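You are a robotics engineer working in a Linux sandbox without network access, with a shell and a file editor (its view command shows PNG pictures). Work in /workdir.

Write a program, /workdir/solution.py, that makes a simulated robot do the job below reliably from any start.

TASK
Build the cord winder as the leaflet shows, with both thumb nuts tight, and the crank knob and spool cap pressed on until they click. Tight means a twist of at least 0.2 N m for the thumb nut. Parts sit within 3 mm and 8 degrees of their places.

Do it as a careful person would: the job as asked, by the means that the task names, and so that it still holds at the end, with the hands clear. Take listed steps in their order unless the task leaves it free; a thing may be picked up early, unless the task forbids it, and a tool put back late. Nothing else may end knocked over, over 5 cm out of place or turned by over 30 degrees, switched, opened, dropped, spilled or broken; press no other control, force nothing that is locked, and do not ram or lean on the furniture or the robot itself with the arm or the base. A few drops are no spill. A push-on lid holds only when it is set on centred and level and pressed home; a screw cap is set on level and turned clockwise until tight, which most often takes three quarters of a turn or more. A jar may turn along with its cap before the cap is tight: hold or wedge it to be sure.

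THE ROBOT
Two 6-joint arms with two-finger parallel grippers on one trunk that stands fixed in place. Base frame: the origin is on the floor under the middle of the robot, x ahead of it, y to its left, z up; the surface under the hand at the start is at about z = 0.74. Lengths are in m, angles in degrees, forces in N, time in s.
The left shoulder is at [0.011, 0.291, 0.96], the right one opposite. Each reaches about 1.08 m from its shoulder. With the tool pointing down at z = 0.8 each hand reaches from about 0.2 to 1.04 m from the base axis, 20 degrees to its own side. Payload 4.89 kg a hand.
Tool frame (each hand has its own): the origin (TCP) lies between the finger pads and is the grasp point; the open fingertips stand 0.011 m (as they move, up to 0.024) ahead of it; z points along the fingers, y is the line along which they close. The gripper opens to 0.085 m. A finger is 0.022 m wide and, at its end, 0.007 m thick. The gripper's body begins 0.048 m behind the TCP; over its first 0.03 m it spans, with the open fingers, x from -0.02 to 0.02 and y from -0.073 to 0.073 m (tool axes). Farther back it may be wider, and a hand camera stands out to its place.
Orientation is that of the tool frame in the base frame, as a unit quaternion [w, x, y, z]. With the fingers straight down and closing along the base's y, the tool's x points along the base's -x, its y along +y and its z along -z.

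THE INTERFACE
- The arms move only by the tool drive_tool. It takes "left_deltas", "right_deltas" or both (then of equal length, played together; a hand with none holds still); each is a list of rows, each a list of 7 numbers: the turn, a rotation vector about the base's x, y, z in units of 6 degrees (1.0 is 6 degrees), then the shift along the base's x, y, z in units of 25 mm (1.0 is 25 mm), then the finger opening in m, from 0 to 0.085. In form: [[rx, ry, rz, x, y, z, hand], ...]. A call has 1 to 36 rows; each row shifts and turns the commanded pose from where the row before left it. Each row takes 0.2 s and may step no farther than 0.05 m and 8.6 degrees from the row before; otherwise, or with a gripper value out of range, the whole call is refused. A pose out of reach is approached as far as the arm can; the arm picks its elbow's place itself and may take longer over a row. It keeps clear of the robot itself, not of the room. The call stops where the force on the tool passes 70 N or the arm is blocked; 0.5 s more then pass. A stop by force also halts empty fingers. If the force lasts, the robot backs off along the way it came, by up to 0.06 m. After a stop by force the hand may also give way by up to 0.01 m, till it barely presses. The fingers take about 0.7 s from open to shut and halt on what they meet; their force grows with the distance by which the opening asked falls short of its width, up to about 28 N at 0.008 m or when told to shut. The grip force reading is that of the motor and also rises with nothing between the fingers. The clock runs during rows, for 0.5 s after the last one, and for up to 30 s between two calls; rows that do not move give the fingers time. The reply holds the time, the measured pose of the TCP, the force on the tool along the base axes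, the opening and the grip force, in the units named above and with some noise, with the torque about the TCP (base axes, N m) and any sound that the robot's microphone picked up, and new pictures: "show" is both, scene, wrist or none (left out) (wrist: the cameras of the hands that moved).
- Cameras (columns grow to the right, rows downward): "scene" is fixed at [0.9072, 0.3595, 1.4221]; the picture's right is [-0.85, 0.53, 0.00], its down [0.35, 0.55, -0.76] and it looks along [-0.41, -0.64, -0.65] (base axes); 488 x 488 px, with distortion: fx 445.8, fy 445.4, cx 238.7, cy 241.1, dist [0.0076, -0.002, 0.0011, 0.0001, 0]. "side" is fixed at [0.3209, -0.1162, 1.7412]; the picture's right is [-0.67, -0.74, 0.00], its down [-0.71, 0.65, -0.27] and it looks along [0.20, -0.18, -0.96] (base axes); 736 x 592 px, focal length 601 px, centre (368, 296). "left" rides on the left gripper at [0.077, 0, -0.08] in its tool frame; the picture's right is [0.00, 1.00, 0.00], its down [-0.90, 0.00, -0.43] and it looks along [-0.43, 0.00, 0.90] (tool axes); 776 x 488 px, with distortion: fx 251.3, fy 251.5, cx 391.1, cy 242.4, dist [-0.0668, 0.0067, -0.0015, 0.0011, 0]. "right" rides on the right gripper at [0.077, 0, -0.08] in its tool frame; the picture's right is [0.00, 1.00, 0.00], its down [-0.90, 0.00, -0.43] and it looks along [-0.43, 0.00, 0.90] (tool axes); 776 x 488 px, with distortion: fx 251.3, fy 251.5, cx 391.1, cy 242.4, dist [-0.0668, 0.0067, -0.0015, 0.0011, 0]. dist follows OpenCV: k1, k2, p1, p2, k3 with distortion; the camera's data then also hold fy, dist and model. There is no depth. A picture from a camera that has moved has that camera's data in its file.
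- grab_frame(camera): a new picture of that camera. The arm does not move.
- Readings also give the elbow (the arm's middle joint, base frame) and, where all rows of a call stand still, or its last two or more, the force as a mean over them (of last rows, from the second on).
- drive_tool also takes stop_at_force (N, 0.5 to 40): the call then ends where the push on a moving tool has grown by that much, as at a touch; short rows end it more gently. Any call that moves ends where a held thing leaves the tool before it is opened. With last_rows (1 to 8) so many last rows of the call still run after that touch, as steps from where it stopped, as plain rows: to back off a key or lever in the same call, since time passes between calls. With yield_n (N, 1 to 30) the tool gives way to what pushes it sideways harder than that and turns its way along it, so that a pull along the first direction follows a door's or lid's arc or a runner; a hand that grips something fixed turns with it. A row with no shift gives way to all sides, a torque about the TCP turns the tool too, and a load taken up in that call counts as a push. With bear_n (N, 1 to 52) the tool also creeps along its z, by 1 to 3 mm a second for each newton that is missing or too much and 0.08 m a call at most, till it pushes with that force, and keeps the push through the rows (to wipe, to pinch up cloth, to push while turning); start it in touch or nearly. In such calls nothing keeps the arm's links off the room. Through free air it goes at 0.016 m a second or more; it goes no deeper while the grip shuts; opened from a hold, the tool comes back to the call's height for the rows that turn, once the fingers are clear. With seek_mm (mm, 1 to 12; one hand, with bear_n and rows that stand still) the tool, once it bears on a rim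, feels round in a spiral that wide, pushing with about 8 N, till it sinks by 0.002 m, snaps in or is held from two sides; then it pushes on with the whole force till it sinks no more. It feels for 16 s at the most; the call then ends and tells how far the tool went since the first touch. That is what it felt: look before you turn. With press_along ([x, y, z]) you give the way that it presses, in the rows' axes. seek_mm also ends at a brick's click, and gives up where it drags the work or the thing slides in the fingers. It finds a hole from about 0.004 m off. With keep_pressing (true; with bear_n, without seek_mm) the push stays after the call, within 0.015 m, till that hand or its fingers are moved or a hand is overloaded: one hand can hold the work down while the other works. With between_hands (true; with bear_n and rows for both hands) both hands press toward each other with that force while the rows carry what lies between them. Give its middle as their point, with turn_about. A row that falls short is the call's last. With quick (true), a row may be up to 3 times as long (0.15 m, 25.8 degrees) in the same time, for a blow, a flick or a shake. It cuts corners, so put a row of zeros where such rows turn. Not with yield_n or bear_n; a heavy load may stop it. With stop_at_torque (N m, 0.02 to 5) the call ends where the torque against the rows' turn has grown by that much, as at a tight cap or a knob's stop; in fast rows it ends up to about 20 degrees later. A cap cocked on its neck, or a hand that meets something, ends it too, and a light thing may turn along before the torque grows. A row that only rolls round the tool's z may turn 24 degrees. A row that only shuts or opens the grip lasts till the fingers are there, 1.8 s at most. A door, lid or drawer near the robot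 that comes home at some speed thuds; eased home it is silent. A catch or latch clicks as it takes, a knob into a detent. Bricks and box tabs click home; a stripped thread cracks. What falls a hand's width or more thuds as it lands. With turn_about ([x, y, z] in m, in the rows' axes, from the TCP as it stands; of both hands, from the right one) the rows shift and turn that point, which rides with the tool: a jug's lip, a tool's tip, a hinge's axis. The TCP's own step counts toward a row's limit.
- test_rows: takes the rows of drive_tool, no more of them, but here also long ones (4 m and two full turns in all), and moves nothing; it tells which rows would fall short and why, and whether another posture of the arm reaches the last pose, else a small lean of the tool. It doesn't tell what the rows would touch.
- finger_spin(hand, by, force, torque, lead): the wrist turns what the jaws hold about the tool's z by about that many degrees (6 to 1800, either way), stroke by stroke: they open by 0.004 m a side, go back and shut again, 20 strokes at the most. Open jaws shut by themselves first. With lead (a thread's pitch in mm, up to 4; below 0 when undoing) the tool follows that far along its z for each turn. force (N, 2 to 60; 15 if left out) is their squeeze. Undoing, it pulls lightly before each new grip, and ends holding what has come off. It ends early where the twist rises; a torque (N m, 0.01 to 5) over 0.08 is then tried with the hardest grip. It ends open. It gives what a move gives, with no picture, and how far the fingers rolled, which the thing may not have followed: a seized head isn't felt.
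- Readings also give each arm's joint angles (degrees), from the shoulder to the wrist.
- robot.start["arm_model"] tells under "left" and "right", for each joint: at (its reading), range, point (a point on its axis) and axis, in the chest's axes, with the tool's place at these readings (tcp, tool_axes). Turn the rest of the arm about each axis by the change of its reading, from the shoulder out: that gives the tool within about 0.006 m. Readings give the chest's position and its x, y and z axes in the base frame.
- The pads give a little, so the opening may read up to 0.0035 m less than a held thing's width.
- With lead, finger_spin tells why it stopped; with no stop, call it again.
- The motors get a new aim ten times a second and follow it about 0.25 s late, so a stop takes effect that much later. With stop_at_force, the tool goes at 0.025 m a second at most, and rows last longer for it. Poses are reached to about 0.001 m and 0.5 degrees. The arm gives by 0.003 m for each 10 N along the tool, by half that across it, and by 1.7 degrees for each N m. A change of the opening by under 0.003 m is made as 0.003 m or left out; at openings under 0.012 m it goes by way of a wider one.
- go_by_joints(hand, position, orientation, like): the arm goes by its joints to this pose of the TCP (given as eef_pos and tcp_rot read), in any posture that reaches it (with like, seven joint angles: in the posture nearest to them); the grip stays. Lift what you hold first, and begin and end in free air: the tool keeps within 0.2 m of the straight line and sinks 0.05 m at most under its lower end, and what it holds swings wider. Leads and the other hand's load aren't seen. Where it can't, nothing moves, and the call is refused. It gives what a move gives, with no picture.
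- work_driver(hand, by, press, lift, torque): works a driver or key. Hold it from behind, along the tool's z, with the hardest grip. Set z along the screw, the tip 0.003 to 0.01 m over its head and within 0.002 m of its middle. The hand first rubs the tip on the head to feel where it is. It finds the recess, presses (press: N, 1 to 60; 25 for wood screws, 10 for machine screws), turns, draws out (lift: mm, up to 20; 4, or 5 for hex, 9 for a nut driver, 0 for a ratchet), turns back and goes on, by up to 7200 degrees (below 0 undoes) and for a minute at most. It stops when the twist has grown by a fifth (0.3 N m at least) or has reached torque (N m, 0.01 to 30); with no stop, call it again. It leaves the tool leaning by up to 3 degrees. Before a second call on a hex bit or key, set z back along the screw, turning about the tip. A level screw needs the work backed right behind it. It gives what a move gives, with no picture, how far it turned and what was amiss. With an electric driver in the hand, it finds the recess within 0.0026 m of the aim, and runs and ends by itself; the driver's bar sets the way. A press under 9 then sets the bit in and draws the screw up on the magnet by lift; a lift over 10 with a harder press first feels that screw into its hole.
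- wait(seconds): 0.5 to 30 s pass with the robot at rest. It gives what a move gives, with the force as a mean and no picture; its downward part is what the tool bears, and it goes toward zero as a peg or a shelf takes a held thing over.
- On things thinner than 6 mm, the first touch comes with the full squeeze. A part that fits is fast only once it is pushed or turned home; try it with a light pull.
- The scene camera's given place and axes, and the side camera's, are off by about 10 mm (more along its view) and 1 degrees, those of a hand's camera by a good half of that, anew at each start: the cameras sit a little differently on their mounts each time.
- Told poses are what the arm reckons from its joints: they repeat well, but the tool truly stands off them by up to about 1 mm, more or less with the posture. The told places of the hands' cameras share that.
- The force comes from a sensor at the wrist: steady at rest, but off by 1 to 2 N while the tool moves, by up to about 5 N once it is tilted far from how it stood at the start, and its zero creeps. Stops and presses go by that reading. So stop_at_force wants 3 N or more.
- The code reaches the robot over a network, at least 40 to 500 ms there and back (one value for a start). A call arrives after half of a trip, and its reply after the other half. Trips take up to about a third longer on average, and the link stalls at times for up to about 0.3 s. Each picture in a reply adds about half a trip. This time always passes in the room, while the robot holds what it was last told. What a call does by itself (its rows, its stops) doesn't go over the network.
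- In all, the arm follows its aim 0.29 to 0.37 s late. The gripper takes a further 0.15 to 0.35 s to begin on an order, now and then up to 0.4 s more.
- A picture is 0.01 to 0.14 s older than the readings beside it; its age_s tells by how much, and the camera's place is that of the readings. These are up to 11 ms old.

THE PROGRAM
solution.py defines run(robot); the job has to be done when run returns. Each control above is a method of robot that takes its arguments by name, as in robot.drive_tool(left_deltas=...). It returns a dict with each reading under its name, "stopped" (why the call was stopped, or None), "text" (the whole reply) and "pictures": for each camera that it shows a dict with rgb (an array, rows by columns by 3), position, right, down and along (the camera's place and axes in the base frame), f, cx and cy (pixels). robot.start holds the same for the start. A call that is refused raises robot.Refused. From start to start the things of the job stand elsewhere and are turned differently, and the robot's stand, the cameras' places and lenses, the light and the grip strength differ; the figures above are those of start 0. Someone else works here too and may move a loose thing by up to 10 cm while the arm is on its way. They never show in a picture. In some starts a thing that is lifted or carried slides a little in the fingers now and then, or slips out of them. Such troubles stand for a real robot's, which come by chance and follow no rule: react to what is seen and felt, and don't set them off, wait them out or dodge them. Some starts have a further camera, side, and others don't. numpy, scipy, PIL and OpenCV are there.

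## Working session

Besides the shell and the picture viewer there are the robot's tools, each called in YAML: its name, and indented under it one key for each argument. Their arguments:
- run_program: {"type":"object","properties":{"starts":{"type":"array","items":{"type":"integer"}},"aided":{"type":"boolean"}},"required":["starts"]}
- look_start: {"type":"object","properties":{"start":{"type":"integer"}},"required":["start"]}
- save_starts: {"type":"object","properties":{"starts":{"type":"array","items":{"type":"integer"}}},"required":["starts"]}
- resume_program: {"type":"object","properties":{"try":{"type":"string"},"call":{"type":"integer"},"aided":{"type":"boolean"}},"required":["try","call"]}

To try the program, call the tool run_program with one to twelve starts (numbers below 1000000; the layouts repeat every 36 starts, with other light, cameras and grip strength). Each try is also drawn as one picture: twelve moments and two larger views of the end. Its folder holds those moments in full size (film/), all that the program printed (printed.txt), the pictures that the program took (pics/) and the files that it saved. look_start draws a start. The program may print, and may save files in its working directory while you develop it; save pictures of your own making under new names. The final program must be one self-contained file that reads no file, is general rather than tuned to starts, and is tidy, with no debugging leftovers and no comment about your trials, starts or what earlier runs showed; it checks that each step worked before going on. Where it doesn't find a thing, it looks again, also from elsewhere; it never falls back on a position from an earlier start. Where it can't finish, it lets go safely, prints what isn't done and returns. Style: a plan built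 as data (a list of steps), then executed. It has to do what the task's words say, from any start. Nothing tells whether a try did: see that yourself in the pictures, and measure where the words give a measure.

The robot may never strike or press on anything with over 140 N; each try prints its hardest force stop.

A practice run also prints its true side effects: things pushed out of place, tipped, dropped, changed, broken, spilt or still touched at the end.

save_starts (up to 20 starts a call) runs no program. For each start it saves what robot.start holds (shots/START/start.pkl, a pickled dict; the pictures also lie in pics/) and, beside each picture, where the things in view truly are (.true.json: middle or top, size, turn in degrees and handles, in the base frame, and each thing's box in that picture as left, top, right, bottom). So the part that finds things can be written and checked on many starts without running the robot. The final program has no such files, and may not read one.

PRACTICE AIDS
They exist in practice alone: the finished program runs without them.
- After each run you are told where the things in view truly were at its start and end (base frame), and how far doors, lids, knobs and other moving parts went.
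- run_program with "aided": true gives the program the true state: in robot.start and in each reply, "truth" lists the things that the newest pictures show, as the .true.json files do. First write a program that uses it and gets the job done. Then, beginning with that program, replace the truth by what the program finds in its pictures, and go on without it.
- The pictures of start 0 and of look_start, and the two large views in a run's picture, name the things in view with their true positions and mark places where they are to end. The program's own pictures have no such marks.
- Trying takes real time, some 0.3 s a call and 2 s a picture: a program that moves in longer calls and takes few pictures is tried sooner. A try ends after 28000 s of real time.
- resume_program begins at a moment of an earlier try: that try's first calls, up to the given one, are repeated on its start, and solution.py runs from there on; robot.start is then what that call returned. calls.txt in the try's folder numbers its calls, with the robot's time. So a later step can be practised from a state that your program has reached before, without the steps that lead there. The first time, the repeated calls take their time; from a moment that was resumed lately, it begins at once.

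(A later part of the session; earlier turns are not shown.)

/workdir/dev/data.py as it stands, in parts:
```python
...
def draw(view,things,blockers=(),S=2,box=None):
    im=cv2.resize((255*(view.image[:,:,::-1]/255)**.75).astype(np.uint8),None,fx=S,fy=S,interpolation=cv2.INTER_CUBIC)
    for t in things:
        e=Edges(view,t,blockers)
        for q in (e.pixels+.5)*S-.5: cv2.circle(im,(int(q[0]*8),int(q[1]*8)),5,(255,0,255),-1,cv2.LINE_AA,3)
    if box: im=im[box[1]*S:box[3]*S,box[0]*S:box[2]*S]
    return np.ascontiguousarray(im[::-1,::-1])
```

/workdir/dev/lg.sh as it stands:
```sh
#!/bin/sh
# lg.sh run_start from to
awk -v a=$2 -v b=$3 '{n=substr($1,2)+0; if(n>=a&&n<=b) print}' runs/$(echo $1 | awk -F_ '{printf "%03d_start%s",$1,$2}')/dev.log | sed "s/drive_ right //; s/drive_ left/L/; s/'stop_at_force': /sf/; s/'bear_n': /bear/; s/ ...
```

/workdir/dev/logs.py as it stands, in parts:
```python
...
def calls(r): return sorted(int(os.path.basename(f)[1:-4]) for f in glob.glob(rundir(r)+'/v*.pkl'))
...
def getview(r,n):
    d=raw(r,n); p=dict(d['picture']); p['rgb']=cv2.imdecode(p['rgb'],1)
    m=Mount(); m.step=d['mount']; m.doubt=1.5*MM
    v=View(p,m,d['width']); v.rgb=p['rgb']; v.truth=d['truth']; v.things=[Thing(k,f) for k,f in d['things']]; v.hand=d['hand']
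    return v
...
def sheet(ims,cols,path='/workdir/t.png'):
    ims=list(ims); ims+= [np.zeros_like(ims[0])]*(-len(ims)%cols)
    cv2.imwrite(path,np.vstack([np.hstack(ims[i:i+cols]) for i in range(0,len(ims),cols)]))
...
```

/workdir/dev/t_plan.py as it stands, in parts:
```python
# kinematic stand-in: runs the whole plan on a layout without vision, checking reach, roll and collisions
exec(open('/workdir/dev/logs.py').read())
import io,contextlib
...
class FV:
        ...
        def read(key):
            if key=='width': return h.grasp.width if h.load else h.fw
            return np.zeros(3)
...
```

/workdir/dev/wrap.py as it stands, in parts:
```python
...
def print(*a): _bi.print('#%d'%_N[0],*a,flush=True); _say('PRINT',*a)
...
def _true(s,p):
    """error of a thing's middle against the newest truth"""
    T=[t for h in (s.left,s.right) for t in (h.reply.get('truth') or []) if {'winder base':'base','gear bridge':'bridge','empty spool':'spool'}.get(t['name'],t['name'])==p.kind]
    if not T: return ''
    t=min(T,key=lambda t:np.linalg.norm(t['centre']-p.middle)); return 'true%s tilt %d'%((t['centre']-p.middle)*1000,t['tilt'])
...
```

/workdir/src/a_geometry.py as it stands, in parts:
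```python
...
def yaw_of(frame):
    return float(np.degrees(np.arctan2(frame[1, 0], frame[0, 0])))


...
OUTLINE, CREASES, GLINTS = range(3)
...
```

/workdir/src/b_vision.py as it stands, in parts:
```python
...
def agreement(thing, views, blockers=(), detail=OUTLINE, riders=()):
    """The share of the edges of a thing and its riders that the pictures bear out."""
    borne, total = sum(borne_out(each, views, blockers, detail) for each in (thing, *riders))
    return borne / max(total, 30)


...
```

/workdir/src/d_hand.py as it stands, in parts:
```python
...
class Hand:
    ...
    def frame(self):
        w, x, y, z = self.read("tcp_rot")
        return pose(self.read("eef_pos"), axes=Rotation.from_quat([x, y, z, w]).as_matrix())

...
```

```bash
cd /workdir && dev/lg.sh 17_14 58 175 150
```

```text
#58 t186 base [-0. -0.1 -0. ] 0.62
#58 t186 confirmed spindle gear 0.46 [-0.5 -0.2 0.5] yaw 179.6
#58 t186 STEP put_on idler gear cpu 32
#59 t188 grasp idler gear right drawback 0 lean 0 roll 59
#60 t192 recognise idler gear [0.4 0.2 0.1] 0.60
#60 t192 grasp idler gear right drawback 0 lean 0 roll 59
#61 t195 recognise idler gear SETBACK [-2.1 0.4 0.4] 0.03
#61 t195 PRINT Setback: the idler gear is not where it was.
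#68 t222 examined idler gear [690. -2. 746.] -> [690.1 -1.4 745. ] lean 0 agr 0.62 true[-0.1 0.4 0. ] tilt 0
#68 t222 grasp idler gear right drawback 0 lean 0 roll 74
#69 t239 recognise idler gear [0.2 0.4 0.3] 0.61
#69 t239 grasp idler gear right drawback 0 lean 0 roll 75
#70 t241 recognise idler gear [ 0.1 0. -0.1] 0.64
#71 t245 {sf6} [690.1 -1. 763. ] F [ 0.1 -0.3 0.3] w67.1 
#72 t248 held idler gear w43.2 [ 0.4 0.4 0. 0. -0. 0.3] 0.58
#73 t254 base [-0.3 -0.5 -0. ] 0.58
#73 t254 hold True [-0.1 0. 0. 0. -0. 0.7] 0.52
#74 t256 base [ 0.3 -0.1 0. ] 0.60
#74 t256 hold True [ 0. -0. -0. 0. 0. -0.2] 0.51
#76 t261 {sf4} [ 685.6 -313. 778.8] F [ 1.1 -0.7 1.7] w43.2 row 11: force 
#77 t262 {bear4} [ 685.6 -313. 778.8] F [ 0.5 -0.7 3.5] w43.2 
#77 t262 lowered [ 0.4 -0.7 -0.1 -0.2 -0. -0.2]
#80 t267 base [-0. 0.4 -0. ] 0.66
#80 t267 confirmed idler gear 0.66 [-0.8 0.1 1.3] yaw -135.7
#80 t267 STEP put_on bridge cpu 49
#81 t268 grasp bridge right drawback 0 lean 0 roll -150
#82 t274 recognise bridge [ 0.1 -0.5 -0.1] 0.94
#82 t274 grasp bridge right drawback 0 lean 0 roll -150
#83 t277 recognise bridge [-0.1 0. 0. ] 0.92
#84 t281 {sf6} [ 664.2 -504.3 764.7] F [ 0.7 -0.6 0.7] w56.0 
#85 t283 held bridge w32.0 [ 0.8 -0.6 -0. 0.1 0.3 -0.1] 0.89
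#86 t289 base [ 2. -0.3 0. ] 0.62
#86 t289 hold True [ 0. -0. -0. 0. 0. -0.1] 0.82
#87 t291 base [ 2. 0.1 -0. ] 0.68
#87 t291 hold True [ 0. -0. -0. -0. -0. 0.] 0.83
#90 t300 {sf4} [ 698.9 -314.4 813.5] F [ 0.3 -1. 0. ] w32.0 row 27: force 
#91 t304 {bear4} [ 697.8 -314.4 813.7] F [ 0.2 -0.8 0.9] w32.0 
#91 t304 wiggle 0.5 0 sank -0.2
#92 t305 {sf4} [ 697.9 -314.3 813.6] F [ 0.9 -0.8 0.2] w32.0 row 2: force 
#93 t310 {bear4} [ 698. -314.9 813.5] F [ 0.5 -0.6 3.7] w32.0 
#93 t310 wiggle 1.1 1 sank 0.1
#94 t311 {sf4} [ 698. -314.7 813.5] F [ 0.7 -0.3 1.6] w32.0 row 3: force 
#95 t315 {bear4} [ 698.2 -314.6 813.3] F [ 0.3 -0.7 0.6] w32.0 
#95 t315 wiggle 1.7 2 sank 0.2
#96 t316 {sf4} [ 698.3 -314.6 813.3] F [ 1.2 -0.4 -0.9] w32.0 row 3: force 
#97 t321 {bear4} [ 698.5 -314.2 812.9] F [ 0.8 -1.2 2.4] w32.0 
#97 t321 wiggle 2.3 2 sank 0.4
#97 t321 PRINT Setback: the bridge does not find its seat.
#98 t326 hold True [-0.3 0. 0. -0. -0. -0.1] 0.78
#100 t330 {sf3} [ 590.7 -170.4 764.1] F [ 0.2 -0.7 2.2] w32.0 row 9: force 
#102 t333 put down bridge [ 589.9 -170.1 745. ] lean 0 known 1
#106 t349 base [-4.1 -0. 0.1] 0.59
#106 t349 grasp bridge right drawback 0 lean 0 roll 8
#107 t356 recognise bridge [ 0.9 0.1 -0.1] 0.95
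#107 t356 grasp bridge right drawback 0 lean 0 roll 8
#108 t358 recognise bridge [-0. -0.5 0. ] 0.92
#109 t362 {sf6} [ 588.9 -169.8 764.1] F [ 0.6 -0.6 0.5] w56.3 
#110 t364 held bridge w32.0 [-0.4 -0.6 0.5 0. -0.1 -0.1] 0.90
#111 t369 base [-2. 0.1 -0.1] 0.63
#111 t369 hold True [ 0.1 -0. 0. 0. 0. -0. ] 0.83
#112 t371 base [-2. 0. -0.] 0.69
#112 t371 hold True [-0. -0. -0. -0. -0. 0.] 0.83
#114 t378 {sf4} [ 705.1 -314.5 813.2] F [ 0.4 -0.5 1.5] w32.0 row 26: force 
#115 t382 {bear4} [ 705.2 -314.8 813.1] F [ 0.6 -0.7 3.1] w32.0 
#115 t382 wiggle 0.5 0 sank 0.1
#116 t384 {sf4} [ 705.3 -314.6 813.1] F [ 0.9 -0.2 0.7] w32.0 row 3: force 
#117 t388 {bear4} [ 705.4 -314.5 813.1] F [-0.4 -1.6 3.6] w32.0 
#117 t388 wiggle 1.1 1 sank -0.0
#118 t389 {sf4} [ 705.4 -314.5 813.1] F [ 0. -0.8 1.6] w32.0 row 3: force 
#119 t394 {bear4} [ 705. -314. 813.1] F [ 0.2 -1. -0.7] w32.0 
#119 t394 wiggle 1.7 2 sank 0.0
#120 t395 {sf4} [ 705.2 -314.1 813.1] F [ 0.7 -0.8 0.8] w32.0 row 3: force 
#121 t399 {bear4} [ 705.1 -314.3 813. ] F [ 0. -2. 4.1] w32.0 
#121 t399 wiggle 2.3 2 sank 0.1
#121 t399 PRINT Setback: the bridge does not find its seat.
#122 t404 hold True [-0.1 0. -0. -0. -0. -0. ] 0.87
#124 t408 {sf3} [ 590.1 -170. 764. ] F [ 1. -1. -0.4] w32.0 row 9: force 
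#126 t412 put down bridge [ 590.4 -169.3 745. ] lean 0 known 1
#130 t427 base [4.1 0. 0.1] 0.59
#130 t427 grasp bridge right drawback 0 lean 0 roll 8
#131 t434 recognise bridge [ 0.5 0.1 -0.1] 0.94
#131 t434 grasp bridge right drawback 0 lean 0 roll 8
#132 t436 recognise bridge [ 0.2 -0. 0. ] 0.92
#133 t440 {sf6} [ 589.7 -169.1 764.9] F [ 0.6 -0.8 0.7] w56.3 
#134 t442 held bridge w32.0 [-1. -0.6 -0.6 -0.1 -0. -0.2] 0.86
#135 t447 base [ 2. 0.1 -0.1] 0.64
#135 t447 hold True [-0.1 0. -0. 0. -0. -0. ] 0.79
#136 t449 base [ 2. -0. -0.] 0.68
#136 t449 hold True [ 0. -0. 0. -0. 0. 0.] 0.79
#138 t456 {sf4} [ 696.7 -314.1 814.2] F [ 0.6 -0.9 -1.1] w32.0 row 26: force 
#139 t460 {bear4} [ 696.2 -314. 814. ] F [ 0.7 -0.6 4.1] w32.0 
#139 t460 wiggle 0.5 0 sank 0.2
#140 t462 {sf4} [ 696.2 -314. 814. ] F [ 1.4 -0.8 1.4] w32.0 row 3: force 
#141 t466 {bear4} [ 696.4 -314.4 814. ] F [ 1.1 -0.7 0.2] w32.0 
#141 t466 wiggle 1.1 1 sank -0.0
#142 t467 {sf4} [ 696.5 -314.4 814. ] F [ 1.3 -0.7 0.2] w32.0 row 3: force 
#143 t471 {bear4} [ 696.3 -314.4 813.9] F [ 1.4 -0.9 3.7] w32.0 
#143 t471 wiggle 1.7 2 sank 0.1
#144 t473 {sf4} [ 696.3 -314.4 813.9] F [ 1.4 -0.7 0.1] w32.0 row 3: force 
#145 t477 {bear4} [ 696.7 -314.2 813.8] F [ 0.7 -0.5 3.8] w32.0 
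#145 t477 wiggle 2.3 2 sank 0.1
#145 t477 PRINT Setback: the bridge does not find its seat.
#146 t482 hold True [ 0.1 0. -0. 0. 0. 0. ] 0.84
#148 t486 {sf3} [ 588.9 -170.6 764.6] F [ 0.7 -0.8 1.9] w32.0 row 9: force 
#150 t490 put down bridge [ 589.5 -169.8 745. ] lean 0 known 1
#154 t505 base [-4. -0.2 0.1] 0.58
#154 t505 grasp bridge right drawback 0 lean 0 roll 8
#155 t512 recognise bridge [ 0.8 0.3 -0.1] 0.95
#155 t512 grasp bridge right drawback 0 lean 0 roll 8
#156 t514 recognise bridge [-0.1 -0.1 0. ] 0.92
#157 t518 {sf6} [ 588.6 -170.7 764.8] F [ 0.7 -1.3 0.4] w56.3 
#158 t520 held bridge w32.0 [-1.4 -0.7 -0.2 -0. -0.1 0.3] 0.89
#159 t526 base [ 0. 0.2 -0.1] 0.65
#159 t526 hold True [-0.1 0. -0. 0. -0. -0.1] 0.80
#160 t528 base [-2. -0.1 0. ] 0.62
#160 t528 hold True [ 0. -0. 0. -0. 0. 0.] 0.78
#163 t537 {sf4} [ 701.2 -313.9 809.6] F [-0.1 -0.8 -2. ] w32.0 row 28: force 
#164 t541 {bear4} [ 701.5 -313.9 795.1] F [ 0.7 -1.3 -0.3] w32.0 
#164 t541 wiggle 0.5 0 sank 14.5
#165 t542 {sf4} [ 701.4 -313.8 792. ] F [ 1.2 -1.1 0. ] w32.0 row 5: force 
#166 t544 {bear4} [ 701.2 -313.8 792. ] F [ 0.5 -1. 3.3] w32.0 
#166 t544 lowered [ 0.7 -0.3 0. 0.2 0.2 0.1]
#169 t549 base [ 1.7 -0. 0. ] 0.66
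#169 t549 confirmed bridge 0.86 [ 0.6 -0.1 0.5] yaw -0.3
#169 t549 STEP screw_on thumb nut cpu 61
#170 t550 arc [ -19.4 -339.4]
#170 t550 grasp thumb nut right drawback 0 lean 0 roll -0
#171 t554 recognise thumb nut [ 0.4 0.9 -0.1] 0.57
#171 t554 grasp thumb nut right drawback 0 lean 0 roll 50
#172 t557 recognise thumb nut [-0.5 -0.6 0.3] 0.58
#173 t561 {sf6} [ 700.3 -189.2 766.1] F [ 0.5 -1.3 0.2] w49.7 
#174 t563 held thumb nut w25.2 [ 0.1 1. 0.3 0. -0.1 -0.1] 0.48
#175 t568 base [-0.2 0.4 0.2] 0.54
#175 t568 hold True [ 0.2 0.3 -0. 0. 0. 0. ] 0.49
```

```bash
cd /workdir && dev/lg.sh 17_2 100 160 150 | grep -E "base|hold|Tz|ran|lowered" ; for r in 17_2 17_14; do echo $r; dev/lg.sh $r 0 999 170 | grep -E "Tz|ran down|tight |thumb (T|F)|snap|confirmed|inspected|sf28|sf36"; done; dev/lg.sh 17_14 176 999 | grep base | awk '{printf "%s %s %s %s %s %s | ",$1,$4,$5,$6,$7,$8}'
```

```text
#100 t321 lowered [ 0.3 0.7 -0.4 -0.1 0. -0.1]
#103 t326 base [-0.1 0.2 -0. ] 0.77
#109 t343 base [-0.4 0.8 0.5] 0.43
#109 t343 hold True [-0.1 -0.2 0. 0. -0. -0.1] 0.49
#110 t345 base [ 0.1 0.8 -0.3] 0.54
#110 t345 hold True [-0. -0. -0. 0. -0. -0.1] 0.49
#117 t360 lowered [-1.1 0.7 5. 0. 0.1 0.1]
#120 t370 base [ 0.2 0.5 -0.3] 0.57
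#135 t432 {'stop_at_torque': 0.09} [853.4 4.2 802.6] F [ 0.5 -1.1 1.4] w25.6 Tz -0.040 row 9: the torque grew by the amount asked 
#135 t432 ran down 1920
#137 t439 base [-0.2 -0.2 -0. ] 0.56
#141 t446 {'stop_at_torque': 0.28} [853.4 4. 802.2] F [-0.5 -1.3 0.9] w25.3 Tz -0.180 row 8: the torque grew by the amount asked 
#149 t477 hold True [-0.1 0. -0. 0. -0. -0.1] 0.48
#159 t508 base [ 0.6 1.1 -0.2] 0.28
#159 t508 hold True [ 0.3 0.6 -0. 0. -0. -0.1] 0.66
#160 t509 base [ 0.1 -0.1 0.1] 0.31
#160 t509 hold True [-0. 0.1 -0. 0. -0. -0. ] 0.68
17_2
#43 t158 confirmed large gear 0.61 [-0.3 0.6 1.6] yaw 0.7
#65 t217 confirmed spindle gear 0.50 [-0. 0.1 1. ] yaw 119.8
#89 t287 confirmed idler gear 0.69 [-0.1 -0.4 1. ] yaw 117.3
#103 t326 confirmed bridge 0.98 [ 0.7 0.2 -0.3] yaw 0.0
#135 t432 {'stop_at_torque': 0.09} [853.4 4.2 802.6] F [ 0.5 -1.1 1.4] w25.6 Tz -0.040 row 9: the torque grew by the amount asked 
#135 t432 ran down 1920
#141 t446 {'stop_at_torque': 0.28} [853.4 4. 802.2] F [-0.5 -1.3 0.9] w25.3 Tz -0.180 row 8: the torque grew by the amount asked 
#142 t448 tight True
#379 t1462 {'stop_at_torque': 0.09} [ 863.8 -182.5 802.4] F [3.4 1.2 0.8] w25.3 Tz -0.010 row 5: the torque grew by the amount asked 
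#379 t1462 ran down 2000
#384 t1474 {'stop_at_torque': 0.28} [ 862.7 -183.3 803.4] F [0.5 0.2 0.2] w25.9 Tz -0.180 row 10: the torque grew by the amount asked 
#385 t1476 tight True
#400 t1512 confirmed crank 0.77 [-0.4 -0.4 1.1] yaw -179.8
#412 t1546 {sf28} [854.8 -21.7 821.6] F [-1.6 -1.2 16.8] w18.4 heard: snap
#426 t1585 confirmed spool 0.65 [ 0.2 -0. 0.5] yaw 178.3
#438 t1618 {sf28} [ 861.5 -137.8 846.2] F [-1.6 -1. 17.5] w23.7 heard: snap
#454 t1655 confirmed cord guide 0.61 [ 0. 0.3 -0.1] yaw -0.9
#458 t1668 inspected 
17_14
#32 t107 confirmed large gear 0.62 [-0.3 0.7 1.2] yaw 179.7
#58 t186 confirmed spindle gear 0.46 [-0.5 -0.2 0.5] yaw 179.6
#80 t267 confirmed idler gear 0.66 [-0.8 0.1 1.3] yaw -135.7
#169 t549 confirmed bridge 0.86 [ 0.6 -0.1 0.5] yaw -0.3
#198 t648 {'stop_at_torque': 0.09} [ 795.2 -318.8 802.3] F [-0.5 0.3 0.1] w24.8 Tz 0.010 row 9: the torque grew by the amount asked 
#198 t648 ran down 1920
#203 t664 {'stop_at_torque': 0.28} [ 795.7 -319.2 804.1] F [ 0.5 -0.1 0.2] w25.2 Tz -0.060 row 20: the torque grew by the amount asked 
#204 t666 tight True
#262 t830 {'stop_at_torque': 0.09} [ 605.9 -308.8 802.6] F [0.3 0.6 0. ] w25.6 Tz -0.040 row 5: the torque grew by the amount asked 
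#262 t830 ran down 2000
#267 t843 {'stop_at_torque': 0.28} [ 605.8 -309.1 803.9] F [ 0.9 -0.7 0.6] w25.2 Tz -0.100 row 17: the torque grew by the amount asked 
#268 t845 tight True
#283 t880 confirmed crank 0.57 [-0.7 0.2 1. ] yaw 180.0
#295 t913 {sf28} [ 768.1 -317.7 820.3] F [-0.4 1.1 16. ] w18.7 heard: snap
#309 t952 confirmed spool 0.57 [-1.2 0.7 1.2] yaw -178.7
#320 t979 {sf28} [ 652. -310.9 844.5] F [-0.3 -1. 16.9] w23.2 heard: snap
#334 t1015 confirmed cord guide 0.58 [-0.8 0.5 1.2] yaw -179.1
#338 t1031 inspected 
#176 [ 0.2 -0.4 -0.2] 0.48 | #182 [-0.1 0.4 0. ] 0.45 | #200 [-0. 0.1 -0.1] 0.47  | #210 [ 1. 0.1 -0.1] 0.59 | #211 [ 0.1 -0.1 0. ] | #219 [0.6 0.4 0.2] 0.56  | #264 [ 0.4 -0.4 0. ] | #274 [-1.1 -0.5 -0.2] 0.78  | #275 [0.4 0.1 0. ] 0.77 | #283 [ 0.1 -0.1 0. ] | #289 [-0.3 0. 0. ] 0.63 | #290 [0.5 0.1 0. ] 0.66 | #302 [-0.5 0.1 -0.1] 0.70  | #303 [0.5 0. 0. ] 0.67 | #309 [-0. 0.1 -0. ] 0.68 | #315 [-0.3 -0.3 0.1] 0.62  | #316 [ 0. -0. 0.] 0.64 | #327 [0.4 0.3 0. ] 0.60 | #328 [-0.1 -0.1 -0. ] 0.59 | #334 [-0.5 0.3 -0.1] 0.71  | #338 [ 0.2 -0.3 -0. ] | 
```

```bash
cd /workdir && export OMP_NUM_THREADS=1 OPENBLAS_NUM_THREADS=1 && cat > /tmp/a.py <<'E'
exec(open('/workdir/dev/logs.py').read())
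ims=[]
for n in (110,120,160,330):
    ns=calls('17_2'); v=getview('17_2',n); nx=getview('17_2',ns[ns.index(n)+1]); th=nx.things
    show=[t for t in th if t.kind in('base','bridge')]
    im=draw(v,show,th,1); cv2.putText(im,str(n),(4,16),0,.6,(0,255,255),1); ims.append(im)
    T={t['name']:t for t in v.truth}
    print(n,show[0].frame[:2,3]*1000,yaw_of(show[0].frame),T['winder base']['centre'],T['winder base']['yaw'],T['gear bridge']['centre'],show[1].middle*1000,[round(agreement(t,[v],th,CREASES),2) for t in show])
sheet(ims,2)
E
python /tmp/a.py
```

```text
110 [ 860.2 -105.8] -85.98814184727425 [0.859, -0.107, 0.764] -87.0 [0.858, -0.09, 0.772] [859.  -88.8 772. ] [np.float64(0.44), np.float64(0.65)]
120 [ 860.7 -105.9] -86.32846046921173 [0.859, -0.107, 0.764] -87.0 [0.859, -0.089, 0.772] [859.6 -88.9 772. ] [np.float64(0.43), np.float64(0.73)]
160 [ 861.5 -106.4] -86.48419772426749 [0.859, -0.107, 0.764] -87.0 [0.859, -0.089, 0.772] [860.5 -89.4 772. ] [np.float64(0.31), np.float64(0.31)]
330 [ 857.7 -106.4] -86.36012121119613 [0.859, -0.107, 0.764] -87.0 [0.859, -0.089, 0.772] [856.7 -89.5 772. ] [np.float64(0.66), np.float64(0.37)]
```

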